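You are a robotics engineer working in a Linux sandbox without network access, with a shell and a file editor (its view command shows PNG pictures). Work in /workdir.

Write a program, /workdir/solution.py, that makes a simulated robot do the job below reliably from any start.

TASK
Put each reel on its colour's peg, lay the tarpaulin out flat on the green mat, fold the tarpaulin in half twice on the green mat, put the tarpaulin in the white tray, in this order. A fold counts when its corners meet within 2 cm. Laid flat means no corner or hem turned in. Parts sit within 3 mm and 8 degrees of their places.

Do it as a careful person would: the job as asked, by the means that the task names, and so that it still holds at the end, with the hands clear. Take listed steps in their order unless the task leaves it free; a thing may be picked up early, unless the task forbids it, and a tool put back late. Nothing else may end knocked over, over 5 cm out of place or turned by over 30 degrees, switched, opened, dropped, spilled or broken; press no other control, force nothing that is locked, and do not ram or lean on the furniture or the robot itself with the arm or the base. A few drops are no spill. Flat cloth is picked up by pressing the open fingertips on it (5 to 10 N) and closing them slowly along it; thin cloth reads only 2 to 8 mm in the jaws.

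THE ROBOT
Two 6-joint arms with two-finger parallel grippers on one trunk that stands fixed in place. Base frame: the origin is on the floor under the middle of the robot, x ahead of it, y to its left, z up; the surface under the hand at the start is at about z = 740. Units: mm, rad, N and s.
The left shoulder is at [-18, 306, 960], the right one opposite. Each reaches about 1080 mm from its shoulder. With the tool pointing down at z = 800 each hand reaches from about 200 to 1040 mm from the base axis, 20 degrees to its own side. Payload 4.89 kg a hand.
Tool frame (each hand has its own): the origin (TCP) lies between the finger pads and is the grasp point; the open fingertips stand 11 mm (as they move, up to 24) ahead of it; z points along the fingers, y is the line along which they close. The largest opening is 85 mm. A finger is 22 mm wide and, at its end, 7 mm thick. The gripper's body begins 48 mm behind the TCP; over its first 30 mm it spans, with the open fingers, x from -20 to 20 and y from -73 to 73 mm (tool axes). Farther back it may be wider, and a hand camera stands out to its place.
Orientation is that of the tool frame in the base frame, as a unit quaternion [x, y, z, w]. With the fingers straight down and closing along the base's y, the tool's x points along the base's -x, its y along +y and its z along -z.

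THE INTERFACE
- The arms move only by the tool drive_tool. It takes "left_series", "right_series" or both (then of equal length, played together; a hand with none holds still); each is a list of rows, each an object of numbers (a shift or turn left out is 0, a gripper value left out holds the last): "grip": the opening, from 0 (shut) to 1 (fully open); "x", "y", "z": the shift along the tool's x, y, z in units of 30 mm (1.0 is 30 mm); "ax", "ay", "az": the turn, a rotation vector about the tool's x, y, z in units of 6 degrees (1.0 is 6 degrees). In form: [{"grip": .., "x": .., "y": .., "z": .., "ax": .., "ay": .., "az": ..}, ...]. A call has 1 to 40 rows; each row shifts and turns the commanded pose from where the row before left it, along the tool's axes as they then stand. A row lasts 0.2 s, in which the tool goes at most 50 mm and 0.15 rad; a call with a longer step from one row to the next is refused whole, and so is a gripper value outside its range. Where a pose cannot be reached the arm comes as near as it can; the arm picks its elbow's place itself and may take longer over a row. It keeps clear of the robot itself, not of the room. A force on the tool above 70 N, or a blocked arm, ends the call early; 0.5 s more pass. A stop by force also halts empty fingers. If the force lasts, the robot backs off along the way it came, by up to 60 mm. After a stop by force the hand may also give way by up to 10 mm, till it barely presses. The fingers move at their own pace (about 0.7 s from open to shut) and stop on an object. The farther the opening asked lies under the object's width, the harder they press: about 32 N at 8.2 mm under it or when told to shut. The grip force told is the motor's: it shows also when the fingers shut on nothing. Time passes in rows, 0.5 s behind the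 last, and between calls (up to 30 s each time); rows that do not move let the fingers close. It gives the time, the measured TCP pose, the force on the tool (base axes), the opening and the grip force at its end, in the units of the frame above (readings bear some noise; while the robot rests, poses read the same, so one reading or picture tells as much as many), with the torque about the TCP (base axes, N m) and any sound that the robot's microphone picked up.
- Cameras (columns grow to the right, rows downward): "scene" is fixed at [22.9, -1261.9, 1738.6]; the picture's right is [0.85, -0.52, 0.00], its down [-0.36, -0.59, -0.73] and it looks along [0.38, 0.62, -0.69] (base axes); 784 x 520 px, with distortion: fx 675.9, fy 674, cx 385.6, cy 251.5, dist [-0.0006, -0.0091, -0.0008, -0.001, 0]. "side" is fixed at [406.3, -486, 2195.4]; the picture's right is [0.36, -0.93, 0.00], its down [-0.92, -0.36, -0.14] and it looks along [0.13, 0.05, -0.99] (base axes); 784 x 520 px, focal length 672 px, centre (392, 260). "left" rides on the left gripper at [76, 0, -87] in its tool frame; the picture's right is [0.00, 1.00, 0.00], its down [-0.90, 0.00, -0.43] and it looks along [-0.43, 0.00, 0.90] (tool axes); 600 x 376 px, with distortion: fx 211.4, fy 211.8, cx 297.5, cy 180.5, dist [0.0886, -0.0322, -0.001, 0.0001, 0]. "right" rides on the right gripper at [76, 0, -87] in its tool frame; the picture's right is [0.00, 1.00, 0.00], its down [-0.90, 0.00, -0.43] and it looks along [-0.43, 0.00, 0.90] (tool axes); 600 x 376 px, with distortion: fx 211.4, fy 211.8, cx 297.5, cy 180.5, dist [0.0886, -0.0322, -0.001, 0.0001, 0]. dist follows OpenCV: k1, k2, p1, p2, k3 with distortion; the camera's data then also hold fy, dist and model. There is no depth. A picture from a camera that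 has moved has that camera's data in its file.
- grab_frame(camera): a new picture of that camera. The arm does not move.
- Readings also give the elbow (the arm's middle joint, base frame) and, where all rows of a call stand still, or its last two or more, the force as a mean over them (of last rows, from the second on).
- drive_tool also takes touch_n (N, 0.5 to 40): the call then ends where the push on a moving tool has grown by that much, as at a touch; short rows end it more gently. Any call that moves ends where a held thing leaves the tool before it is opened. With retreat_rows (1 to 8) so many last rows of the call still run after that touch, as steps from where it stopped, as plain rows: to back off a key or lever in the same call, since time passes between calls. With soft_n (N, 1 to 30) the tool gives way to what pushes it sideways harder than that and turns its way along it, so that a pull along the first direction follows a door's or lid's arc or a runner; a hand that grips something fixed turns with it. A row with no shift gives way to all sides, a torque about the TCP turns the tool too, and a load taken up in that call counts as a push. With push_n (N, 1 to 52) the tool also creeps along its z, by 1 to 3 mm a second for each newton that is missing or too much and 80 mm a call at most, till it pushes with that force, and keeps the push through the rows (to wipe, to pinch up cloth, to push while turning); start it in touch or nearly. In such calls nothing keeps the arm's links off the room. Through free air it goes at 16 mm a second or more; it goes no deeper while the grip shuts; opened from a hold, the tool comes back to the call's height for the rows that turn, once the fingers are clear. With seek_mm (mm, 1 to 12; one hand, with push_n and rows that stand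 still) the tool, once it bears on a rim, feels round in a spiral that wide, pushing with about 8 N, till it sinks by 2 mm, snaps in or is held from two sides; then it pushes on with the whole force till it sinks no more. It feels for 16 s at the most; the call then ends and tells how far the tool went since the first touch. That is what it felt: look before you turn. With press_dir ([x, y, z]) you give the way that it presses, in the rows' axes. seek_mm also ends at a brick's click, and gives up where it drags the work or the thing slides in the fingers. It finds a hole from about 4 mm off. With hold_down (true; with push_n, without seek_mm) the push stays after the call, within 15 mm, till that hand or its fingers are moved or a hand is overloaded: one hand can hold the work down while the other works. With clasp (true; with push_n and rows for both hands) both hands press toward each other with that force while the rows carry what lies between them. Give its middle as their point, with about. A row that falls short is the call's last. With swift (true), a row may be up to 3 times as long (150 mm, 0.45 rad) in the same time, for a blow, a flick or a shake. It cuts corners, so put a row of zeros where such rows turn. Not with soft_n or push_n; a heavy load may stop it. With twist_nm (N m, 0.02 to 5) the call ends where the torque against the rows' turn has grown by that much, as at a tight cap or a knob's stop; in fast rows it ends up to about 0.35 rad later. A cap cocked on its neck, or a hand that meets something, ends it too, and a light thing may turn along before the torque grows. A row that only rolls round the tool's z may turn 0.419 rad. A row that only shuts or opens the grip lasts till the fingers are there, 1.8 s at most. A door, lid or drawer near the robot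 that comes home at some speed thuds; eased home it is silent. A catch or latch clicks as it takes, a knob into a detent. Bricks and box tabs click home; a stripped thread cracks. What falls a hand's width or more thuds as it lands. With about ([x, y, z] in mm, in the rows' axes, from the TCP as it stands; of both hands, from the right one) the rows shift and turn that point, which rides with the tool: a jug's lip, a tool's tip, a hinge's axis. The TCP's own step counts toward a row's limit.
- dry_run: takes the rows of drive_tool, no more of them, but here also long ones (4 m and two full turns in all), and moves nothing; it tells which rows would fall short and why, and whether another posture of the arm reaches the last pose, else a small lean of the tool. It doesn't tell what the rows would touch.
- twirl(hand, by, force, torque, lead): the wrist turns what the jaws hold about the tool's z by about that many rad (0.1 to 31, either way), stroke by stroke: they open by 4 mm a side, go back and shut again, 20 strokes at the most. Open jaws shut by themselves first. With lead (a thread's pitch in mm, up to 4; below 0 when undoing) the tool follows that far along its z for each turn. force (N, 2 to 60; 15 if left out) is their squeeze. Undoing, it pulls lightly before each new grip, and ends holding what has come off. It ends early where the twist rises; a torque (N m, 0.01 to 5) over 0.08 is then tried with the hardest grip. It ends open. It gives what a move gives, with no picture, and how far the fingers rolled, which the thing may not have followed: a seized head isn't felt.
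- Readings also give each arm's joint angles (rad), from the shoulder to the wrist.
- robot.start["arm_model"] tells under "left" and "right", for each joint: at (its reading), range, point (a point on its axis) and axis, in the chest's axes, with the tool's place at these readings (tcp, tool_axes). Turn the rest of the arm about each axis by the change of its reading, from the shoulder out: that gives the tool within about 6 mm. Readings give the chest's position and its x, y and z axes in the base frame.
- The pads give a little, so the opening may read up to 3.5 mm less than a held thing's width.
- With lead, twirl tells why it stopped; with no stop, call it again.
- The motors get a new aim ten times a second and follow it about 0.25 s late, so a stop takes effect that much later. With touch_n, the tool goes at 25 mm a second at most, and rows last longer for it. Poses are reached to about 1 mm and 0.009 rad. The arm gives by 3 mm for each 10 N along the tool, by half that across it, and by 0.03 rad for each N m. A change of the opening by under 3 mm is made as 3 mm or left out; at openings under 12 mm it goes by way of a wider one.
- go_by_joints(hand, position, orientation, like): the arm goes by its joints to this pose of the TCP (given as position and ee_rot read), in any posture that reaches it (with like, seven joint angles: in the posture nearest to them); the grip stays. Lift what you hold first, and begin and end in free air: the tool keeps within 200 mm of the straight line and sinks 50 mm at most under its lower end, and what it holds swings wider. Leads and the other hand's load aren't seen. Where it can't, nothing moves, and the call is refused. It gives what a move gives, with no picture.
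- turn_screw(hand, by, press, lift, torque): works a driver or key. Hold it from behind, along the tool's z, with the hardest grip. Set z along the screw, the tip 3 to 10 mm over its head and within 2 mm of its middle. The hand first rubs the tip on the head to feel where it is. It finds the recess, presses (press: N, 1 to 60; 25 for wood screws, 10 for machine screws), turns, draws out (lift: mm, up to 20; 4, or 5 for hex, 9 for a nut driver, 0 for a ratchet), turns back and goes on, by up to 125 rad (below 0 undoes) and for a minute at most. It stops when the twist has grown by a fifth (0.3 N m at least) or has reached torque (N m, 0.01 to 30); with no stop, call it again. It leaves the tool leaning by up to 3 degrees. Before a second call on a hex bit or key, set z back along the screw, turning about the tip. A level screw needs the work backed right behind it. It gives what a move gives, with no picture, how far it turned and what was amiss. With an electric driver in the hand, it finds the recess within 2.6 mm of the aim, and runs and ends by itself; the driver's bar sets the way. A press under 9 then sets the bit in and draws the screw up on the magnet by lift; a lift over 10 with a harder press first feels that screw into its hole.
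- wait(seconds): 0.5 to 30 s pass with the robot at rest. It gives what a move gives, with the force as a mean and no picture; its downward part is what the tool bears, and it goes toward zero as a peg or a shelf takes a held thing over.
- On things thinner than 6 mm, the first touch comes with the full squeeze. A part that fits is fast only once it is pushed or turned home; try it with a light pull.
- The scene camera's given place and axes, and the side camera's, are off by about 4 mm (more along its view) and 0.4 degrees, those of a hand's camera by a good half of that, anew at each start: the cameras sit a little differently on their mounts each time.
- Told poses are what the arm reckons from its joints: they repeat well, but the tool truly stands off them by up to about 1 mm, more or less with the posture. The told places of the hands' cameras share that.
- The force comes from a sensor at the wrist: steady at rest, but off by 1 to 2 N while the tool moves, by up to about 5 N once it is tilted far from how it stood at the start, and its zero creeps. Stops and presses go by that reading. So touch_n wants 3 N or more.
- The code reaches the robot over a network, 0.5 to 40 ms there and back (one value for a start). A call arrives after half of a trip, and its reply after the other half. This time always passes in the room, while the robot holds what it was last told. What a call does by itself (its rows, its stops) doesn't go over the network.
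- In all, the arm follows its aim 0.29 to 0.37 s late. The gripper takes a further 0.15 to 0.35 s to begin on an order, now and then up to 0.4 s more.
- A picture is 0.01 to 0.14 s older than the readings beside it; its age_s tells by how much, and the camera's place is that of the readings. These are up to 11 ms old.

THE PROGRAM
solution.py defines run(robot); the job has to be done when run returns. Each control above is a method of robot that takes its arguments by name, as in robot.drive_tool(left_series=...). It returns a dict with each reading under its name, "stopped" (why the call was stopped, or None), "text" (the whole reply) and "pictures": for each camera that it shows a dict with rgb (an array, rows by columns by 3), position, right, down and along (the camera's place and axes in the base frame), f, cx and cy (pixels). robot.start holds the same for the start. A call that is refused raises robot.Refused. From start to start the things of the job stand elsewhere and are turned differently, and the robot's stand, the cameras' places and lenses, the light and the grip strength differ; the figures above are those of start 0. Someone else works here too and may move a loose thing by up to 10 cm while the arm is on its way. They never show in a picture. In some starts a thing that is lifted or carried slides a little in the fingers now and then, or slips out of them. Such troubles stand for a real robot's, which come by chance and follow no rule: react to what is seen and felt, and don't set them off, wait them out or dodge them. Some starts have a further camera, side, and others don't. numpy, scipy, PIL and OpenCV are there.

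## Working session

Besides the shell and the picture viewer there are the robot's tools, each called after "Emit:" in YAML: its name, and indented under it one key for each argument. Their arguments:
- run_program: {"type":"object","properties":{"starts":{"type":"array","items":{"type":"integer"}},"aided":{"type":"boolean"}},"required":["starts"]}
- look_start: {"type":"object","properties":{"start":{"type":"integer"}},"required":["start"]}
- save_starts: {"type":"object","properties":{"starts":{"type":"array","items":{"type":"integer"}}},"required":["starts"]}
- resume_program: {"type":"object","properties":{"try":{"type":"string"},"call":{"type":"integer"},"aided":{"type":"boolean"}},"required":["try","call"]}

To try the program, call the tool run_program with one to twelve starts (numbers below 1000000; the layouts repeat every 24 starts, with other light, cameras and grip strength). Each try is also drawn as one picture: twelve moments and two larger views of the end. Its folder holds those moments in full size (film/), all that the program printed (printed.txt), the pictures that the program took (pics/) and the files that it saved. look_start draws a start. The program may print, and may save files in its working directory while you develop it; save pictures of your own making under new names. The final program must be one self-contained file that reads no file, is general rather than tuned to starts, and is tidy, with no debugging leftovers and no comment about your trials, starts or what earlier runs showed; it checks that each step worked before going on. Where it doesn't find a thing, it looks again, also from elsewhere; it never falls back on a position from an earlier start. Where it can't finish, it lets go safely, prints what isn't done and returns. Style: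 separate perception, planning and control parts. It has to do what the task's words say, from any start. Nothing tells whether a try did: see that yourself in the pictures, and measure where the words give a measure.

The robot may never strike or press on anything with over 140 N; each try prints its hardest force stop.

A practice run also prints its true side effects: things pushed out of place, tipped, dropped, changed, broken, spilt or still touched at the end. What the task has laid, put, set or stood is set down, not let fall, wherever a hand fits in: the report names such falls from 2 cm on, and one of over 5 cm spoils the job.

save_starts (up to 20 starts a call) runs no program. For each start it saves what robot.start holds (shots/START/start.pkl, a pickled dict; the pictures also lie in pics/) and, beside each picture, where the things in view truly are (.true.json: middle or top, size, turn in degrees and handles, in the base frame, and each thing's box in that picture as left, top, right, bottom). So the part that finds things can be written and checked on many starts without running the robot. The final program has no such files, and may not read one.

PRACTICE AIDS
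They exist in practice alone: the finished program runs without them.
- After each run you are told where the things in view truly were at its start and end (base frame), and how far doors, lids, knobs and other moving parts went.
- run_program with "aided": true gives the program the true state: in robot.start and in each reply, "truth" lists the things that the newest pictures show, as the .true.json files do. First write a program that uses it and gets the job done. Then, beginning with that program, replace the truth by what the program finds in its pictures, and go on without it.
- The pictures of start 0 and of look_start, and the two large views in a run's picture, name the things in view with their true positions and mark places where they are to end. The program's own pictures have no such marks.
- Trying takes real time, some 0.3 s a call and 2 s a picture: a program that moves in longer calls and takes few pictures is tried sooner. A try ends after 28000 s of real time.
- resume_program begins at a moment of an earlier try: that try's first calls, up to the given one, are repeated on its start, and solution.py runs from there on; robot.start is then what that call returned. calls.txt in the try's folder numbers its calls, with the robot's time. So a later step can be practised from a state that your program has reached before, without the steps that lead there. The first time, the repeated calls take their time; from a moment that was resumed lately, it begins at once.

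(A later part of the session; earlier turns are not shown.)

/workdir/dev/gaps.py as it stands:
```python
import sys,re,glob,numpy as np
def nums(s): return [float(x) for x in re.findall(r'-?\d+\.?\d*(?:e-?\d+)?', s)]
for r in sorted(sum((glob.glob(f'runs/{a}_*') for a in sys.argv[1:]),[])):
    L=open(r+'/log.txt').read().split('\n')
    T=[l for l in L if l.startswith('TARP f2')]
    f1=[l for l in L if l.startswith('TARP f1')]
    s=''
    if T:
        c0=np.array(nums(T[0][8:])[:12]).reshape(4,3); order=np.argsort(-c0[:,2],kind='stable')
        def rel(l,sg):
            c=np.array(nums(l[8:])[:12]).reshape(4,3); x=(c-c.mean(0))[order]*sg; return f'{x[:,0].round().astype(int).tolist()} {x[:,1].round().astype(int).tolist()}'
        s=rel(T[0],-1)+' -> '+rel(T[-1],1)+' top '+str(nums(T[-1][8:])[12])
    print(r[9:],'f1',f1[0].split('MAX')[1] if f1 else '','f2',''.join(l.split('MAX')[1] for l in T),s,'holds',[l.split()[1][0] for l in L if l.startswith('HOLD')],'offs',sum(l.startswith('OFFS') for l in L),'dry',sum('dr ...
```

Emit:
run_program:
  starts: [960,984,1008,1032,2403,961,964,972,975,977]
  aided: true

```text
start 960: the program ran to its end; ended at 281 s after 152 calls; force stops 0; side effects: none; picture: runs/061_start960/film.png
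truly, at the start (base frame, mm): red strap reel middle [610.0, -623.0, 755.0], turned -151.0 degrees; yellow strap reel middle [541.0, -532.0, 755.0], turned -167.0 degrees; green strap reel middle [606.0, -323.0, 755.0], turned -153.0 degrees; black strap reel middle [485.0, -445.0, 755.0], turned 73.0 degrees; tarpaulin middle [882.0, -227.0, 741.0], its own corners [[1109.0, -261.0, 745.0], [856.0, -9.0, 743.0], [664.0, -189.0, 745.0], [917.0, -445.0, 741.0]], 100% lying open; green mat top [636.0, -438.0, 742.0], turned -135.0 degrees; white tray top [430.0, -706.0, 745.0], turned -135.0 degrees; white tray middle [403.0, -679.0, 758.0], turned -135.0 degrees; spare servo middle [232.0, -733.0, 750.0], turned -127.0 degrees; bearing packet middle [308.0, -810.0, 749.0], turned -141.0 degrees
truly, at the end (base frame, mm): red strap reel middle [367.0, -539.0, 758.0], turned -151.0 degrees; yellow strap reel middle [332.0, -574.0, 758.0], turned -167.0 degrees; green strap reel middle [298.0, -608.0, 758.0], turned -152.0 degrees; black strap reel middle [264.0, -642.0, 758.0], turned 73.0 degrees; tarpaulin middle [428.0, -715.0, 749.0], its own corners [[531.0, -761.0, 746.0], [515.0, -758.0, 747.0], [524.0, -759.0, 754.0], [522.0, -761.0, 749.0]], 27% lying open; green mat top [636.0, -438.0, 742.0], turned -135.0 degrees; white tray top [430.0, -706.0, 745.0], turned -135.0 degrees; white tray middle [403.0, -679.0, 758.0], turned -135.0 degrees; bearing packet middle [308.0, -810.0, 749.0], turned -141.0 degrees; spare servo middle [232.0, -733.0, 750.0], turned -127.0 degrees; spares box left side middle [231.0, -849.0, 741.0], turned to -0.0 degrees (shut 90.0, open 0.0); spares box left front ear middle [168.0, -786.0, 741.0], turned to -0.0 degrees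 (shut 90.0, open 0.0); spares box left back ear middle [293.0, -912.0, 741.0], turned to 0.0 degrees (shut 90.0, open 0.0); spares box left lid wing middle [350.0, -982.0, 741.0], turned to 0.0 degrees (shut 90.0, open 0.0)
truly, parts that move: spares box left front ear turns from 90 (shut) to 0 (open) degrees: -0 at the start, -0 to -0 on the way, -0 at the end; spares box left side turns from 90 (shut) to 0 (open) degrees: -0 at the start, -0 to -0 on the way, -0 at the end; spares box left back ear turns from 90 (shut) to 0 (open) degrees: 0 at the start, 0 to 0 on the way, 0 at the end; spares box inner wall turns from 90 (shut) to 0 (open) degrees: -0 at the start, -0 to -0 on the way, -0 at the end; spares box wall top turns from 90 (shut) to 0 (open) degrees: -0 at the start, -0 to -0 on the way, -0 at the end; spares box front wall turns from 90 (shut) to 0 (open) degrees: -0 at the start, -0 to -0 on the way, -0 at the end; spares box left lid wing turns from 90 (shut) to 0 (open) degrees: 0 at the start, 0 to 0 on the way, 0 at the end; spares box back wall turns from 90 (shut) to 0 (open) degrees: -0 at the start, -0 to -0 on the way, -0 at the end
Done.

start 984: the program ran to its end; ended at 290 s after 156 calls; force stops 0; side effects: none; picture: runs/061_start984/film.png
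truly, at the start (base frame, mm): red strap reel middle [610.0, -623.0, 755.0], turned -151.0 degrees; yellow strap reel middle [541.0, -532.0, 755.0], turned -167.0 degrees; green strap reel middle [606.0, -323.0, 755.0], turned -153.0 degrees; black strap reel middle [485.0, -445.0, 755.0], turned 73.0 degrees; tarpaulin middle [882.0, -227.0, 741.0], its own corners [[1109.0, -261.0, 745.0], [856.0, -9.0, 743.0], [664.0, -189.0, 745.0], [917.0, -445.0, 741.0]], 100% lying open; green mat top [636.0, -438.0, 742.0], turned -135.0 degrees; white tray top [430.0, -706.0, 745.0], turned -135.0 degrees; white tray middle [403.0, -679.0, 758.0], turned -135.0 degrees; bearing packet middle [308.0, -810.0, 749.0], turned -141.0 degrees; spare servo middle [232.0, -733.0, 750.0], turned -127.0 degrees; spares box left side middle [231.0, -849.0, 741.0], turned to -0.0 degrees (shut 90.0, open 0.0); spares box left back ear middle [293.0, -912.0, 741.0], turned to 0.0 degrees (shut 90.0, open 0.0); spares box left front ear middle [168.0, -786.0, 741.0], turned to -0.0 degrees (shut 90.0, open 0.0)
truly, at the end (base frame, mm): red strap reel middle [366.0, -538.0, 758.0], turned -151.0 degrees; yellow strap reel middle [331.0, -573.0, 758.0], turned -167.0 degrees; green strap reel middle [297.0, -607.0, 758.0], turned -153.0 degrees; black strap reel middle [262.0, -643.0, 758.0], turned 73.0 degrees; tarpaulin middle [429.0, -715.0, 749.0], its own corners [[535.0, -761.0, 746.0], [521.0, -757.0, 747.0], [520.0, -762.0, 754.0], [520.0, -764.0, 751.0]], 27% lying open; green mat top [636.0, -438.0, 742.0], turned -135.0 degrees; white tray top [430.0, -706.0, 745.0], turned -135.0 degrees; white tray middle [403.0, -679.0, 758.0], turned -135.0 degrees; bearing packet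 middle [308.0, -810.0, 749.0], turned -141.0 degrees; spare servo middle [232.0, -733.0, 750.0], turned -127.0 degrees; spares box left side middle [231.0, -849.0, 741.0], turned to -0.0 degrees (shut 90.0, open 0.0); spares box left front ear middle [168.0, -786.0, 741.0], turned to -0.0 degrees (shut 90.0, open 0.0); spares box left back ear middle [293.0, -912.0, 741.0], turned to 0.0 degrees (shut 90.0, open 0.0); spares box left lid wing middle [350.0, -982.0, 741.0], turned to 0.0 degrees (shut 90.0, open 0.0)
truly, parts that move: spares box left side turns from 90 (shut) to 0 (open) degrees: -0 at the start, -0 to -0 on the way, -0 at the end; spares box left back ear turns from 90 (shut) to 0 (open) degrees: 0 at the start, 0 to 0 on the way, 0 at the end; spares box left front ear turns from 90 (shut) to 0 (open) degrees: -0 at the start, -0 to -0 on the way, -0 at the end; spares box inner wall turns from 90 (shut) to 0 (open) degrees: -0 at the start, -0 to -0 on the way, -0 at the end; spares box wall top turns from 90 (shut) to 0 (open) degrees: -0 at the start, -0 to -0 on the way, -0 at the end; spares box front wall turns from 90 (shut) to 0 (open) degrees: -0 at the start, -0 to -0 on the way, -0 at the end; spares box left lid wing turns from 90 (shut) to 0 (open) degrees: 0 at the start, 0 to 0 on the way, 0 at the end; spares box back wall turns from 90 (shut) to 0 (open) degrees: -0 at the start, -0 to -0 on the way, -0 at the end
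Done.

start 1008: the program ran to its end; ended at 318 s after 171 calls; force stops 0; side effects: none; picture: runs/061_start1008/film.png
truly, at the start (base frame, mm): red strap reel middle [610.0, -623.0, 755.0], turned -151.0 degrees; yellow strap reel middle [541.0, -532.0, 755.0], turned -167.0 degrees; green strap reel middle [606.0, -323.0, 755.0], turned -153.0 degrees; black strap reel middle [485.0, -445.0, 755.0], turned 73.0 degrees; tarpaulin middle [882.0, -227.0, 741.0], its own corners [[1109.0, -261.0, 745.0], [856.0, -9.0, 743.0], [664.0, -189.0, 745.0], [917.0, -445.0, 741.0]], 100% lying open; green mat top [636.0, -438.0, 742.0], turned -135.0 degrees; white tray top [430.0, -706.0, 745.0], turned -135.0 degrees; white tray middle [403.0, -679.0, 758.0], turned -135.0 degrees; spare servo middle [232.0, -733.0, 750.0], turned -127.0 degrees; bearing packet middle [308.0, -810.0, 749.0], turned -141.0 degrees
truly, at the end (base frame, mm): red strap reel middle [365.0, -537.0, 758.0], turned -150.0 degrees; yellow strap reel middle [331.0, -571.0, 758.0], turned -167.0 degrees; green strap reel middle [296.0, -606.0, 758.0], turned -152.0 degrees; black strap reel middle [261.0, -640.0, 758.0], turned 73.0 degrees; tarpaulin middle [427.0, -713.0, 750.0], its own corners [[519.0, -770.0, 746.0], [510.0, -758.0, 746.0], [518.0, -763.0, 755.0], [526.0, -758.0, 746.0]], 28% lying open; green mat top [636.0, -438.0, 742.0], turned -135.0 degrees; white tray top [429.0, -705.0, 745.0], turned -135.0 degrees; white tray middle [402.0, -678.0, 758.0], turned -135.0 degrees; bearing packet middle [308.0, -810.0, 749.0], turned -141.0 degrees; spare servo middle [232.0, -733.0, 750.0], turned -127.0 degrees; spares box left side middle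 [231.0, -849.0, 741.0], turned to -0.0 degrees (shut 90.0, open 0.0); spares box left front ear middle [168.0, -786.0, 741.0], turned to -0.0 degrees (shut 90.0, open 0.0); spares box left back ear middle [293.0, -912.0, 741.0], turned to 0.0 degrees (shut 90.0, open 0.0); spares box left lid wing middle [350.0, -982.0, 741.0], turned to 0.0 degrees (shut 90.0, open 0.0)
truly, parts that move: spares box left front ear turns from 90 (shut) to 0 (open) degrees: -0 at the start, -0 to -0 on the way, -0 at the end; spares box left side turns from 90 (shut) to 0 (open) degrees: -0 at the start, -0 to -0 on the way, -0 at the end; spares box inner wall turns from 90 (shut) to 0 (open) degrees: -0 at the start, -0 to -0 on the way, -0 at the end; spares box left back ear turns from 90 (shut) to 0 (open) degrees: 0 at the start, 0 to 0 on the way, 0 at the end; spares box wall top turns from 90 (shut) to 0 (open) degrees: -0 at the start, -0 to -0 on the way, -0 at the end; spares box front wall turns from 90 (shut) to 0 (open) degrees: -0 at the start, -0 to -0 on the way, -0 at the end; spares box left lid wing turns from 90 (shut) to 0 (open) degrees: 0 at the start, 0 to 0 on the way, 0 at the end; spares box back wall turns from 90 (shut) to 0 (open) degrees: -0 at the start, -0 to -0 on the way, -0 at the end
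Done.

start 1032: the program ran to its end; ended at 286 s after 155 calls; force stops 0; side effects: none; picture: runs/061_start1032/film.png
truly, at the start (base frame, mm): red strap reel middle [609.0, -624.0, 755.0], turned -151.0 degrees; yellow strap reel middle [541.0, -532.0, 755.0], turned -167.0 degrees; green strap reel middle [606.0, -323.0, 755.0], turned -153.0 degrees; black strap reel middle [485.0, -445.0, 755.0], turned 73.0 degrees; tarpaulin middle [882.0, -227.0, 741.0], its own corners [[1108.0, -261.0, 745.0], [856.0, -9.0, 743.0], [664.0, -189.0, 745.0], [917.0, -445.0, 741.0]], 100% lying open; green mat top [636.0, -439.0, 742.0], turned -135.0 degrees; white tray top [430.0, -706.0, 745.0], turned -135.0 degrees; white tray middle [403.0, -679.0, 758.0], turned -135.0 degrees; spare servo middle [232.0, -733.0, 750.0], turned -127.0 degrees; bearing packet middle [307.0, -810.0, 749.0], turned -141.0 degrees; spares box left front ear middle [168.0, -786.0, 741.0], turned to -0.0 degrees (shut 90.0, open 0.0)
truly, at the end (base frame, mm): red strap reel middle [366.0, -539.0, 758.0], turned -151.0 degrees; yellow strap reel middle [332.0, -574.0, 758.0], turned -166.0 degrees; green strap reel middle [297.0, -608.0, 758.0], turned -152.0 degrees; black strap reel middle [262.0, -641.0, 758.0], turned 73.0 degrees; tarpaulin middle [436.0, -716.0, 749.0], its own corners [[541.0, -765.0, 746.0], [528.0, -760.0, 746.0], [524.0, -767.0, 755.0], [526.0, -767.0, 751.0]], 27% lying open; green mat top [636.0, -439.0, 742.0], turned -135.0 degrees; white tray top [430.0, -706.0, 745.0], turned -135.0 degrees; white tray middle [403.0, -679.0, 758.0], turned -135.0 degrees; bearing packet middle [307.0, -810.0, 749.0], turned -141.0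 degrees; spare servo middle [232.0, -733.0, 750.0], turned -127.0 degrees; spares box left side middle [231.0, -849.0, 741.0], turned to -0.0 degrees (shut 90.0, open 0.0); spares box left front ear middle [168.0, -786.0, 741.0], turned to -0.0 degrees (shut 90.0, open 0.0); spares box left back ear middle [293.0, -912.0, 741.0], turned to 0.0 degrees (shut 90.0, open 0.0); spares box left lid wing middle [349.0, -982.0, 741.0], turned to 0.0 degrees (shut 90.0, open 0.0)
truly, parts that move: spares box left front ear turns from 90 (shut) to 0 (open) degrees: -0 at the start, -0 to -0 on the way, -0 at the end; spares box left side turns from 90 (shut) to 0 (open) degrees: -0 at the start, -0 to -0 on the way, -0 at the end; spares box left back ear turns from 90 (shut) to 0 (open) degrees: 0 at the start, 0 to 0 on the way, 0 at the end; spares box inner wall turns from 90 (shut) to 0 (open) degrees: -0 at the start, -0 to -0 on the way, -0 at the end; spares box wall top turns from 90 (shut) to 0 (open) degrees: -0 at the start, -0 to -0 on the way, -0 at the end; spares box front wall turns from 90 (shut) to 0 (open) degrees: -0 at the start, -0 to -0 on the way, -0 at the end; spares box left lid wing turns from 90 (shut) to 0 (open) degrees: 0 at the start, 0 to 0 on the way, 0 at the end; spares box back wall turns from 90 (shut) to 0 (open) degrees: -0 at the start, -0 to -0 on the way, -0 at the end
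Done.

start 2403: the program ran to its end; ended at 342 s after 181 calls; force stops 0; side effects: none; picture: runs/061_start2403/film.png
truly, at the start (base frame, mm): red strap reel middle [677.0, 112.0, 755.0], turned 63.0 degrees; yellow strap reel middle [624.0, 169.0, 755.0], turned -133.0 degrees; green strap reel middle [589.0, 241.0, 755.0], turned 76.0 degrees; black strap reel middle [775.0, 117.0, 755.0], turned 178.0 degrees; tarpaulin middle [675.0, 570.0, 742.0], its own corners [[857.0, 699.0, 756.0], [510.0, 697.0, 743.0], [494.0, 439.0, 742.0], [854.0, 441.0, 744.0]], 100% lying open; green mat top [710.0, 240.0, 742.0], turned -90.0 degrees; white tray top [753.0, -95.0, 745.0], turned -90.0 degrees; white tray middle [715.0, -95.0, 758.0], turned -90.0 degrees; spare servo middle [632.0, -255.0, 750.0], turned -82.0 degrees; bearing packet middle [740.0, -255.0, 749.0], turned -96.0 degrees; spares box left front ear middle [625.0, -337.0, 741.0], turned to -0.0 degrees (shut 90.0, open 0.0)
truly, at the end (base frame, mm): red strap reel middle [589.0, -21.0, 758.0], turned 62.0 degrees; yellow strap reel middle [589.0, -71.0, 758.0], turned -133.0 degrees; green strap reel middle [589.0, -120.0, 758.0], turned 76.0 degrees; black strap reel middle [589.0, -169.0, 758.0], turned 178.0 degrees; tarpaulin middle [754.0, -92.0, 753.0], its own corners [[695.0, -5.0, 750.0], [697.0, -11.0, 749.0], [693.0, -9.0, 747.0], [705.0, -13.0, 746.0]], 24% lying open; green mat top [710.0, 240.0, 742.0], turned -90.0 degrees; white tray top [753.0, -95.0, 745.0], turned -90.0 degrees; spare servo middle [632.0, -255.0, 750.0], turned -82.0 degrees; spares box left front ear middle [625.0, -337.0, 741.0], turned to -0.0 degrees (shut 90.0, open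 0.0); spares box inner wall middle [566.0, -450.0, 741.0], turned to -0.0 degrees (shut 90.0, open 0.0); spares box wall top middle [595.0, -450.0, 741.0], turned to -0.0 degrees (shut 90.0, open 0.0); spares box front wall middle [625.0, -450.0, 741.0], turned to -0.0 degrees (shut 90.0, open 0.0); spares box left side middle [714.0, -337.0, 741.0], turned to -0.0 degrees (shut 90.0, open 0.0); bearing packet middle [740.0, -255.0, 749.0], turned -96.0 degrees; white tray middle [715.0, -95.0, 758.0], turned -90.0 degrees
truly, parts that move: spares box left front ear turns from 90 (shut) to 0 (open) degrees: -0 at the start, -0 to -0 on the way, -0 at the end; spares box left side turns from 90 (shut) to 0 (open) degrees: -0 at the start, -0 to -0 on the way, -0 at the end; spares box inner wall turns from 90 (shut) to 0 (open) degrees: -0 at the start, -0 to -0 on the way, -0 at the end; spares box wall top turns from 90 (shut) to 0 (open) degrees: -0 at the start, -0 to -0 on the way, -0 at the end; spares box front wall turns from 90 (shut) to 0 (open) degrees: -0 at the start, -0 to -0 on the way, -0 at the end; spares box left back ear turns from 90 (shut) to 0 (open) degrees: 0 at the start, 0 to 0 on the way, 0 at the end; spares box left lid wing turns from 90 (shut) to 0 (open) degrees: 0 at the start, 0 to 0 on the way, 0 at the end; spares box right front ear turns from 90 (shut) to 0 (open) degrees: -0 at the start, -0 to -0 on the way, -0 at the end
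The red reel: the fingers missed it.
Done.

start 961: the program ran to its end; ended at 334 s after 171 calls; force stops 0; side effects: none; picture: runs/061_start961/film.png
truly, at the start (base frame, mm): red strap reel middle [747.0, 151.0, 755.0], turned 56.0 degrees; yellow strap reel middle [865.0, 43.0, 755.0], turned 118.0 degrees; green strap reel middle [790.0, 273.0, 755.0], turned -120.0 degrees; black strap reel middle [780.0, 67.0, 755.0], turned -90.0 degrees; tarpaulin middle [736.0, 522.0, 741.0], its own corners [[909.0, 647.0, 710.0], [563.0, 647.0, 757.0], [560.0, 387.0, 742.0], [919.0, 401.0, 743.0]], 98% lying open; green mat top [760.0, 190.0, 742.0], turned -90.0 degrees; white tray top [803.0, -145.0, 745.0], turned -90.0 degrees; white tray middle [765.0, -145.0, 758.0], turned -90.0 degrees; spare servo middle [682.0, -305.0, 750.0], turned -82.0 degrees; bearing packet middle [790.0, -305.0, 749.0], turned -96.0 degrees; spares box left front ear middle [675.0, -387.0, 741.0], turned to -0.0 degrees (shut 90.0, open 0.0); spares box left side middle [764.0, -387.0, 741.0], turned to -0.0 degrees (shut 90.0, open 0.0)
truly, at the end (base frame, mm): red strap reel middle [641.0, -72.0, 758.0], turned 56.0 degrees; yellow strap reel middle [641.0, -121.0, 758.0], turned 100.0 degrees; green strap reel middle [641.0, -169.0, 758.0], turned -119.0 degrees; black strap reel middle [641.0, -218.0, 758.0], turned -90.0 degrees; tarpaulin middle [806.0, -147.0, 752.0], its own corners [[752.0, -62.0, 751.0], [751.0, -67.0, 750.0], [743.0, -64.0, 747.0], [755.0, -67.0, 746.0]], 24% lying open; green mat top [760.0, 190.0, 742.0], turned -90.0 degrees; white tray top [803.0, -145.0, 745.0], turned -90.0 degrees; spare servo middle [682.0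, -305.0, 750.0], turned -82.0 degrees; spares box left front ear middle [675.0, -387.0, 741.0], turned to -0.0 degrees (shut 90.0, open 0.0); spares box inner wall middle [616.0, -500.0, 741.0], turned to -0.0 degrees (shut 90.0, open 0.0); spares box wall top middle [645.0, -500.0, 741.0], turned to -0.0 degrees (shut 90.0, open 0.0); spares box front wall middle [675.0, -500.0, 741.0], turned to -0.0 degrees (shut 90.0, open 0.0); spares box left side middle [764.0, -387.0, 741.0], turned to -0.0 degrees (shut 90.0, open 0.0); bearing packet middle [790.0, -305.0, 749.0], turned -96.0 degrees
truly, parts that move: spares box left front ear turns from 90 (shut) to 0 (open) degrees: -0 at the start, -0 to -0 on the way, -0 at the end; spares box left side turns from 90 (shut) to 0 (open) degrees: -0 at the start, -0 to -0 on the way, -0 at the end; spares box inner wall turns from 90 (shut) to 0 (open) degrees: -0 at the start, -0 to -0 on the way, -0 at the end; spares box wall top turns from 90 (shut) to 0 (open) degrees: -0 at the start, -0 to -0 on the way, -0 at the end; spares box front wall turns from 90 (shut) to 0 (open) degrees: -0 at the start, -0 to -0 on the way, -0 at the end; spares box left back ear turns from 90 (shut) to 0 (open) degrees: 0 at the start, 0 to 0 on the way, 0 at the end; spares box left lid wing turns from 90 (shut) to 0 (open) degrees: 0 at the start, 0 to 0 on the way, 0 at the end; spares box back wall turns from 90 (shut) to 0 (open) degrees: -0 at the start, -0 to -0 on the way, -0 at the end
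Done.

start 964: the program ran to its end; ended at 372 s after 199 calls; force stops 0; side effects: none; picture: runs/061_start964/film.png
truly, at the start (base frame, mm): red strap reel middle [800.0, 205.0, 755.0], turned 14.0 degrees; yellow strap reel middle [726.0, 212.0, 755.0], turned -153.0 degrees; green strap reel middle [841.0, 105.0, 755.0], turned 78.0 degrees; black strap reel middle [631.0, 281.0, 755.0], turned 128.0 degrees; tarpaulin middle [714.0, 602.0, 741.0], its own corners [[901.0, 741.0, 738.0], [541.0, 741.0, 739.0], [532.0, 471.0, 744.0], [893.0, 472.0, 743.0]], 100% lying open; green mat top [710.0, 290.0, 742.0], turned -90.0 degrees; white tray top [753.0, -45.0, 745.0], turned -90.0 degrees; white tray middle [715.0, -45.0, 758.0], turned -90.0 degrees; spare servo middle [632.0, -205.0, 750.0], turned -82.0 degrees; bearing packet middle [740.0, -205.0, 749.0], turned -96.0 degrees; spares box left front ear middle [625.0, -287.0, 741.0], turned to -0.0 degrees (shut 90.0, open 0.0); spares box left side middle [714.0, -287.0, 741.0], turned to -0.0 degrees (shut 90.0, open 0.0)
truly, at the end (base frame, mm): red strap reel middle [591.0, 28.0, 758.0], turned 15.0 degrees; yellow strap reel middle [590.0, -20.0, 758.0], turned 157.0 degrees; green strap reel middle [590.0, -69.0, 758.0], turned 77.0 degrees; black strap reel middle [591.0, -118.0, 758.0], turned 67.0 degrees; tarpaulin middle [752.0, -40.0, 753.0], its own corners [[696.0, 45.0, 751.0], [697.0, 38.0, 749.0], [689.0, 46.0, 748.0], [701.0, 43.0, 746.0]], 26% lying open; green mat top [710.0, 290.0, 742.0], turned -90.0 degrees; white tray top [753.0, -45.0, 745.0], turned -90.0 degrees; spare servo middle [632.0, -205.0, 750.0], turned -82.0 degrees; spares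 box left front ear middle [625.0, -287.0, 741.0], turned to -0.0 degrees (shut 90.0, open 0.0); spares box inner wall middle [566.0, -400.0, 741.0], turned to -0.0 degrees (shut 90.0, open 0.0); spares box wall top middle [595.0, -400.0, 741.0], turned to -0.0 degrees (shut 90.0, open 0.0); spares box front wall middle [625.0, -400.0, 741.0], turned to -0.0 degrees (shut 90.0, open 0.0); spares box left side middle [714.0, -287.0, 741.0], turned to -0.0 degrees (shut 90.0, open 0.0); bearing packet middle [740.0, -205.0, 749.0], turned -96.0 degrees; spares box middle [714.0, -400.0, 741.0], turned -90.0 degrees
truly, parts that move: spares box left front ear turns from 90 (shut) to 0 (open) degrees: -0 at the start, -0 to -0 on the way, -0 at the end; spares box left side turns from 90 (shut) to 0 (open) degrees: -0 at the start, -0 to -0 on the way, -0 at the end; spares box inner wall turns from 90 (shut) to 0 (open) degrees: -0 at the start, -0 to -0 on the way, -0 at the end; spares box wall top turns from 90 (shut) to 0 (open) degrees: -0 at the start, -0 to -0 on the way, -0 at the end; spares box front wall turns from 90 (shut) to 0 (open) degrees: -0 at the start, -0 to -0 on the way, -0 at the end; spares box left back ear turns from 90 (shut) to 0 (open) degrees: 0 at the start, 0 to 0 on the way, 0 at the end; spares box left lid wing turns from 90 (shut) to 0 (open) degrees: 0 at the start, 0 to 0 on the way, 0 at the end; spares box right front ear turns from 90 (shut) to 0 (open) degrees: -0 at the start, -0 to -0 on the way, -0 at the end
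The black reel: it is no longer where it was seen.
The yellow reel: stopped in row 11 (left hand): the held thing left the tool; the commanded pose is now the measured one.
The fingers did not hold the whole hem.
Done.

start 972: the program ran to its end; ended at 327 s after 173 calls; force stops 0; side effects: none; picture: runs/061_start972/film.png
truly, at the start (base frame, mm): red strap reel middle [735.0, 169.0, 755.0], turned 51.0 degrees; yellow strap reel middle [609.0, 237.0, 755.0], turned 33.0 degrees; green strap reel middle [682.0, 66.0, 755.0], turned -76.0 degrees; black strap reel middle [787.0, 250.0, 755.0], turned -178.0 degrees; tarpaulin middle [662.0, 552.0, 741.0], its own corners [[811.0, 699.0, 718.0], [475.0, 661.0, 724.0], [504.0, 394.0, 742.0], [860.0, 456.0, 742.0]], 100% lying open; green mat top [710.0, 240.0, 742.0], turned -90.0 degrees; white tray top [753.0, -95.0, 745.0], turned -90.0 degrees; white tray middle [715.0, -95.0, 758.0], turned -90.0 degrees; spare servo middle [632.0, -255.0, 750.0], turned -82.0 degrees; bearing packet middle [740.0, -255.0, 749.0], turned -96.0 degrees; spares box left front ear middle [625.0, -337.0, 741.0], turned to -0.0 degrees (shut 90.0, open 0.0)
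truly, at the end (base frame, mm): red strap reel middle [590.0, -22.0, 758.0], turned 51.0 degrees; yellow strap reel middle [590.0, -70.0, 758.0], turned 33.0 degrees; green strap reel middle [590.0, -120.0, 758.0], turned -76.0 degrees; black strap reel middle [590.0, -169.0, 758.0], turned -178.0 degrees; tarpaulin middle [756.0, -96.0, 752.0], its own corners [[688.0, -10.0, 746.0], [701.0, -15.0, 746.0], [699.0, -14.0, 754.0], [702.0, -12.0, 749.0]], 24% lying open; green mat top [710.0, 240.0, 742.0], turned -90.0 degrees; white tray top [753.0, -95.0, 745.0], turned -90.0 degrees; spares box left front ear middle [625.0, -337.0, 741.0], turned to -0.0 degrees (shut 90.0, open 0.0); spare servo middle [632.0, -255.0, 750.0], turned -82.0 degrees; spares box inner wall middle [566.0, -450.0, 741.0], turned to -0.0 degrees (shut 90.0, open 0.0); spares box wall top middle [595.0, -450.0, 741.0], turned to -0.0 degrees (shut 90.0, open 0.0); spares box front wall middle [625.0, -450.0, 741.0], turned to -0.0 degrees (shut 90.0, open 0.0); spares box left side middle [714.0, -337.0, 741.0], turned to -0.0 degrees (shut 90.0, open 0.0); bearing packet middle [740.0, -255.0, 749.0], turned -96.0 degrees; spares box middle [714.0, -450.0, 741.0], turned -90.0 degrees; spares box right front ear middle [625.0, -563.0, 741.0], turned to -0.0 degrees (shut 90.0, open 0.0)
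truly, parts that move: spares box left front ear turns from 90 (shut) to 0 (open) degrees: -0 at the start, -0 to -0 on the way, -0 at the end; spares box inner wall turns from 90 (shut) to 0 (open) degrees: -0 at the start, -0 to -0 on the way, -0 at the end; spares box left side turns from 90 (shut) to 0 (open) degrees: -0 at the start, -0 to -0 on the way, -0 at the end; spares box wall top turns from 90 (shut) to 0 (open) degrees: -0 at the start, -0 to -0 on the way, -0 at the end; spares box front wall turns from 90 (shut) to 0 (open) degrees: -0 at the start, -0 to -0 on the way, -0 at the end; spares box left back ear turns from 90 (shut) to 0 (open) degrees: 0 at the start, 0 to 0 on the way, 0 at the end; spares box left lid wing turns from 90 (shut) to 0 (open) degrees: 0 at the start, 0 to 0 on the way, 0 at the end; spares box back wall turns from 90 (shut) to 0 (open) degrees: -0 at the start, -0 to -0 on the way, -0 at the end
Done.

start 975: the program ran to its end; ended at 328 s after 173 calls; force stops 0; side effects: none; picture: runs/061_start975/film.png
truly, at the start (base frame, mm): red strap reel middle [836.0, 151.0, 755.0], turned -28.0 degrees; yellow strap reel middle [623.0, 167.0, 755.0], turned -74.0 degrees; green strap reel middle [830.0, 97.0, 755.0], turned 173.0 degrees; black strap reel middle [626.0, 89.0, 755.0], turned 114.0 degrees; tarpaulin middle [727.0, 562.0, 741.0], its own corners [[910.0, 693.0, 727.0], [557.0, 699.0, 739.0], [545.0, 437.0, 745.0], [905.0, 431.0, 741.0]], 100% lying open; green mat top [710.0, 240.0, 742.0], turned -90.0 degrees; white tray top [753.0, -95.0, 745.0], turned -90.0 degrees; white tray middle [715.0, -95.0, 758.0], turned -90.0 degrees; spare servo middle [632.0, -255.0,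 750.0], turned -82.0 degrees; bearing packet middle [740.0, -255.0, 749.0], turned -96.0 degrees; spares box left front ear middle [625.0, -337.0, 741.0], turned to -0.0 degrees (shut 90.0, open 0.0); spares box left side middle [714.0, -337.0, 741.0], turned to -0.0 degrees (shut 90.0, open 0.0); spares box left back ear middle [802.0, -337.0, 741.0], turned to 0.0 degrees (shut 90.0, open 0.0); spares box inner wall middle [566.0, -450.0, 741.0], turned to -0.0 degrees (shut 90.0, open 0.0); spares box wall top middle [595.0, -450.0, 741.0], turned to -0.0 degrees (shut 90.0, open 0.0); spares box front wall middle [625.0, -450.0, 741.0], turned to -0.0 degrees (shut 90.0, open 0.0)
truly, at the end (base frame, mm): red strap reel middle [591.0, -22.0, 758.0], turned -24.0 degrees; yellow strap reel middle [591.0, -71.0, 758.0], turned -74.0 degrees; green strap reel middle [591.0, -119.0, 758.0], turned 173.0 degrees; black strap reel middle [591.0, -169.0, 758.0], turned 113.0 degrees; tarpaulin middle [753.0, -93.0, 752.0], its own corners [[699.0, -9.0, 748.0], [698.0, -16.0, 749.0], [691.0, -13.0, 746.0], [704.0, -13.0, 746.0]], 25% lying open; green mat top [710.0, 240.0, 742.0], turned -90.0 degrees; white tray top [753.0, -95.0, 745.0], turned -90.0 degrees; spare servo middle [632.0, -255.0, 750.0], turned -82.0 degrees; spares box left front ear middle [625.0, -337.0, 741.0], turned to -0.0 degrees (shut 90.0, open 0.0); spares box inner wall middle [566.0, -450.0, 741.0], turned to -0.0 degrees (shut 90.0, open 0.0); spares box wall top middle [595.0, -450.0, 741.0], turned to -0.0 degrees (shut 90.0, open 0.0); spares box front wall middle [625.0, -450.0, 741.0], turned to -0.0 degrees (shut 90.0, open 0.0); spares box left side middle [714.0, -337.0, 741.0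], turned to -0.0 degrees (shut 90.0, open 0.0); bearing packet middle [740.0, -255.0, 749.0], turned -96.0 degrees; white tray middle [715.0, -95.0, 758.0], turned -90.0 degrees
truly, parts that move: spares box left front ear turns from 90 (shut) to 0 (open) degrees: -0 at the start, -0 to -0 on the way, -0 at the end; spares box left side turns from 90 (shut) to 0 (open) degrees: -0 at the start, -0 to -0 on the way, -0 at the end; spares box left back ear turns from 90 (shut) to 0 (open) degrees: 0 at the start, 0 to 0 on the way, 0 at the end; spares box inner wall turns from 90 (shut) to 0 (open) degrees: -0 at the start, -0 to -0 on the way, -0 at the end; spares box wall top turns from 90 (shut) to 0 (open) degrees: -0 at the start, -0 to -0 on the way, -0 at the end; spares box front wall turns from 90 (shut) to 0 (open) degrees: -0 at the start, -0 to -0 on the way, -0 at the end; spares box left lid wing turns from 90 (shut) to 0 (open) degrees: 0 at the start, 0 to 0 on the way, 0 at the end; spares box right front ear turns from 90 (shut) to 0 (open) degrees: -0 at the start, -0 to -0 on the way, -0 at the end
Done.

start 977: the program ran to its end; ended at 330 s after 172 calls; force stops 0; side effects: none; picture: runs/061_start977/film.png
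truly, at the start (base frame, mm): red strap reel middle [600.0, 162.0, 755.0], turned 170.0 degrees; yellow strap reel middle [698.0, 241.0, 755.0], turned 16.0 degrees; green strap reel middle [717.0, 327.0, 755.0], turned 137.0 degrees; black strap reel middle [621.0, 108.0, 755.0], turned 75.0 degrees; tarpaulin middle [681.0, 608.0, 741.0], its own corners [[861.0, 749.0, 755.0], [505.0, 743.0, 737.0], [503.0, 473.0, 744.0], [863.0, 484.0, 741.0]], 100% lying open; green mat top [660.0, 290.0, 742.0], turned -90.0 degrees; white tray top [703.0, -45.0, 745.0], turned -90.0 degrees; white tray middle [665.0, -45.0, 758.0], turned -90.0 degrees; spare servo middle [582.0, -205.0, 750.0], turned -82.0 degrees; bearing packet middle [690.0, -205.0, 749.0], turned -96.0 degrees; spares box left front ear middle [575.0, -287.0, 741.0], turned to -0.0 degrees (shut 90.0, open 0.0); spares box left side middle [664.0, -287.0, 741.0], turned to -0.0 degrees (shut 90.0, open 0.0)
truly, at the end (base frame, mm): red strap reel middle [540.0, 28.0, 758.0], turned 169.0 degrees; yellow strap reel middle [540.0, -20.0, 758.0], turned 15.0 degrees; green strap reel middle [540.0, -69.0, 758.0], turned 136.0 degrees; black strap reel middle [540.0, -118.0, 758.0], turned 75.0 degrees; tarpaulin middle [698.0, -44.0, 753.0], its own corners [[634.0, 44.0, 748.0], [637.0, 37.0, 748.0], [638.0, 41.0, 746.0], [654.0, 38.0, 746.0]], 25% lying open; green mat top [660.0, 290.0, 742.0], turned -90.0 degrees; white tray top [703.0, -45.0, 745.0], turned -90.0 degrees; spares box left front ear middle [575.0, -287.0, 741.0], turned to -0.0 degrees (shut 90.0, open 0.0); spare servo middle [582.0, -205.0, 750.0], turned -82.0 degrees; spares box inner wall middle [516.0, -400.0, 741.0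], turned to -0.0 degrees (shut 90.0, open 0.0); spares box wall top middle [545.0, -400.0, 741.0], turned to -0.0 degrees (shut 90.0, open 0.0); spares box front wall middle [575.0, -400.0, 741.0], turned to -0.0 degrees (shut 90.0, open 0.0); spares box left side middle [664.0, -287.0, 741.0], turned to -0.0 degrees (shut 90.0, open 0.0); bearing packet middle [690.0, -205.0, 749.0], turned -96.0 degrees; spares box middle [664.0, -400.0, 741.0], turned -90.0 degrees; spares box right front ear middle [575.0, -513.0, 741.0], turned to -0.0 degrees (shut 90.0, open 0.0)
truly, parts that move: spares box left front ear turns from 90 (shut) to 0 (open) degrees: -0 at the start, -0 to -0 on the way, -0 at the end; spares box left side turns from 90 (shut) to 0 (open) degrees: -0 at the start, -0 to -0 on the way, -0 at the end; spares box inner wall turns from 90 (shut) to 0 (open) degrees: -0 at the start, -0 to -0 on the way, -0 at the end; spares box wall top turns from 90 (shut) to 0 (open) degrees: -0 at the start, -0 to -0 on the way, -0 at the end; spares box front wall turns from 90 (shut) to 0 (open) degrees: -0 at the start, -0 to -0 on the way, -0 at the end; spares box left back ear turns from 90 (shut) to 0 (open) degrees: 0 at the start, 0 to 0 on the way, 0 at the end; spares box left lid wing turns from 90 (shut) to 0 (open) degrees: 0 at the start, 0 to 0 on the way, 0 at the end; spares box right side turns from 90 (shut) to 0 (open) degrees: -0 at the start, -0 to -0 on the way, -0 at the end
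Done.
```

```bash
cd /workdir; python3 dev/gaps.py 061 | cut -c1-200; python3 dev/stag.py | awk '$2=="061"'; for d in runs/061_*; do echo $d; grep -E "^(CREASE|HOLD)" $d/log.txt | cut -c1-60,150-220 | tr '\n' ' '; echo; done
```

```text
start1008 f1  14.1 f2  18.6 17.8 16.0 [1, 7, 1, -10] [-3, 4, -8, 7] -> [0, 1, -8, 8] [-1, -8, 4, 4] top 765.0 holds ['T', 'T'] offs 3 dry 4 ['Done.']
start1032 f1  14.1 f2  15.3 15.9 19.3 [-1, 2, 2, -2] [-4, -1, 8, -4] -> [-6, -4, 11, -2] [-2, -2, 0, 5] top 764.0 holds ['T', 'T'] offs 1 dry 4 ['Done.']
start2403 f1  13.3 f2  10.5 9.3 10.8 13.4 [-2, 2, -4, 4] [4, -1, 1, -3] -> [-2, 0, -4, 8] [4, -2, 0, -4] top 768.0 holds ['T', 'T'] offs 3 dry 4 ['Done.']
start960 f1  14.1 f2  14.2 15.3 16.3 [-6, -2, 4, 2] [-1, 1, -7, 7] -> [1, -1, -8, 8] [1, -1, 2, -1] top 763.0 holds ['T', 'T'] offs 1 dry 4 ['Done.']
start961 f1  9.7 f2  9.2 8.7 9.9 12.4 [3, 2, -6, 1] [2, -2, 2, 0] -> [2, 1, -7, 5] [3, -2, 1, -2] top 777.0 holds ['T', 'T'] offs 3 dry 4 ['Done.']
start964 f1  10.5 f2  12.2 13.0 12.7 12.4 12.4 12.5 [1, 2, -6, 2] [2, -5, 4, 0] -> [0, 1, -7, 5] [2, -5, 3, 0] top 768.0 holds ['T', 'F', 'T'] offs 1 dry 5 ['The fingers did not hold the whole hem.', 
start972 f1  11.9 f2  11.2 10.4 14.9 14.5 [1, 4, -7, 1] [-2, 0, 2, 0] -> [2, 4, -10, 4] [-1, 1, 3, -2] top 766.0 holds ['T', 'T'] offs 3 dry 4 ['Done.']
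start975 f1  10.3 f2  8.3 7.5 9.1 13.0 [1, 2, -5, 1] [4, -3, 1, -1] -> [1, 0, -7, 6] [4, -3, 0, 0] top 768.0 holds ['T', 'T'] offs 3 dry 4 ['Done.']
start977 f1  10.0 f2  13.6 12.4 13.2 21.0 [-4, 0, -2, 8] [3, -2, 1, -1] -> [-7, -4, -3, 13] [4, -3, 1, -2] top 767.0 holds ['T', 'T'] offs 3 dry 4 ['Done.']
start984 f1  13.1 f2  15.3 15.3 17.0 [-2, 2, 1, 0] [-4, -2, 8, -4] -> [-4, -4, 11, -3] [-1, -3, 0, 4] top 762.0 holds ['T', 'T'] offs 2 dry 4 ['Done.']
runs/061_start1008
HOLD True {'left': array([66.9, -0. ,  1. ]), 'right': array CREASE ahead_by_hand 22.5 by_crease 5.7 CREASE ahead_by_hand 3.6 by_crease -9.6 CREASE ahead_by_hand 5.6 by_crease -6.9 HOLD True {'right': array([-69.3,  -0. ,   1. ])} open [85.2 
runs/061_start1032
HOLD True {'left': array([68., -0.,  1.]), 'right': array([- CREASE ahead_by_hand 3.4 by_crease -1.0 HOLD True {'right': array([-70.,  -0.,   1.])} open [85.2, 9 
runs/061_start2403
HOLD True {'left': array([64.1, -0. ,  1. ]), 'right': array CREASE ahead_by_hand 1.9 by_crease 17.3 CREASE ahead_by_hand -4.9 by_crease 10.8 CREASE ahead_by_hand -13.0 by_crease 1.6 HOLD True {'left': array([68.1, -0. ,  1. ]), 'right': array 
runs/061_start960
HOLD True {'left': array([68.4, -0. ,  1. ]), 'right': array CREASE ahead_by_hand -1.0 by_crease -3.3 HOLD True {'right': array([-70.1,  -0. ,   1. ])} open [85.2 
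runs/061_start961
HOLD True {'left': array([65.1, -0. ,  1. ]), 'right': array CREASE ahead_by_hand -5.4 by_crease 5.7 CREASE ahead_by_hand -2.7 by_crease 9.7 CREASE ahead_by_hand -9.4 by_crease 3.2 HOLD True {'left': array([63.8, -0. ,  1. ]), 'right': array 
runs/061_start964
HOLD True {'left': array([67.1, -0. ,  1. ]), 'right': array CREASE ahead_by_hand -8.9 by_crease 2.0 HOLD False {'left': array([61., -0.,  1.]), 'right': array([ HOLD True {'left': array([69.9, -0. ,  1. ]), 'right': array 
runs/061_start972
HOLD True {'left': array([66.2, -0. ,  1. ]), 'right': array CREASE ahead_by_hand -4.1 by_crease 7.0 CREASE ahead_by_hand -0.6 by_crease 11.0 CREASE ahead_by_hand 0.1 by_crease 12.5 HOLD True {'left': array([62.5, -0. ,  1. ]), 'right': array 
runs/061_start975
HOLD True {'left': array([64., -0.,  1.]), 'right': array([- CREASE ahead_by_hand -3.5 by_crease 13.7 CREASE ahead_by_hand -10.0 by_crease 5.1 CREASE ahead_by_hand -12.6 by_crease 1.3 HOLD True {'left': array([69.2, -0. ,  1. ]), 'right': array 
runs/061_start977
HOLD True {'left': array([66.1, -0.2,  1. ]), 'right': array CREASE ahead_by_hand 0.9 by_crease 21.4 CREASE ahead_by_hand -5.2 by_crease 16.1 CREASE ahead_by_hand -13.3 by_crease 2.9 HOLD True {'left': array([67.8, -0.2,  1. ]), 'right': array 
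runs/061_start984
HOLD True {'left': array([66.6, -0. ,  1. ]), 'right': array CREASE ahead_by_hand 5.3 by_crease 1.1 CREASE ahead_by_hand 2.9 by_crease 0.5 HOLD True {'right': array([-69.6,  -0. ,   1. ])} open [85.3 Traceback (most recent call last):
  File "/workdir/dev/stag.py", line 17, in <module>
    rows.append((int(lay),'%s %s shift %.1f'%(lay,lf[5:8],s[:3]@u),'near %.0f far %.0f'%(st(near),st(far)),'u',a.round().astype(int).tolist(),'v',b.round().astype(int).tolist(),'z',(c[o][:,2]-742).astype(int).tolist(),'gap',f2[0].split('MAX')[1],f2[-1].split('MAX')[1], 'noff' if offs and offs[-1].split()[2]=='None' else len(offs)))
                 ~~~^^^^^
ValueError: invalid literal for int() with base 10: 'flap'
```

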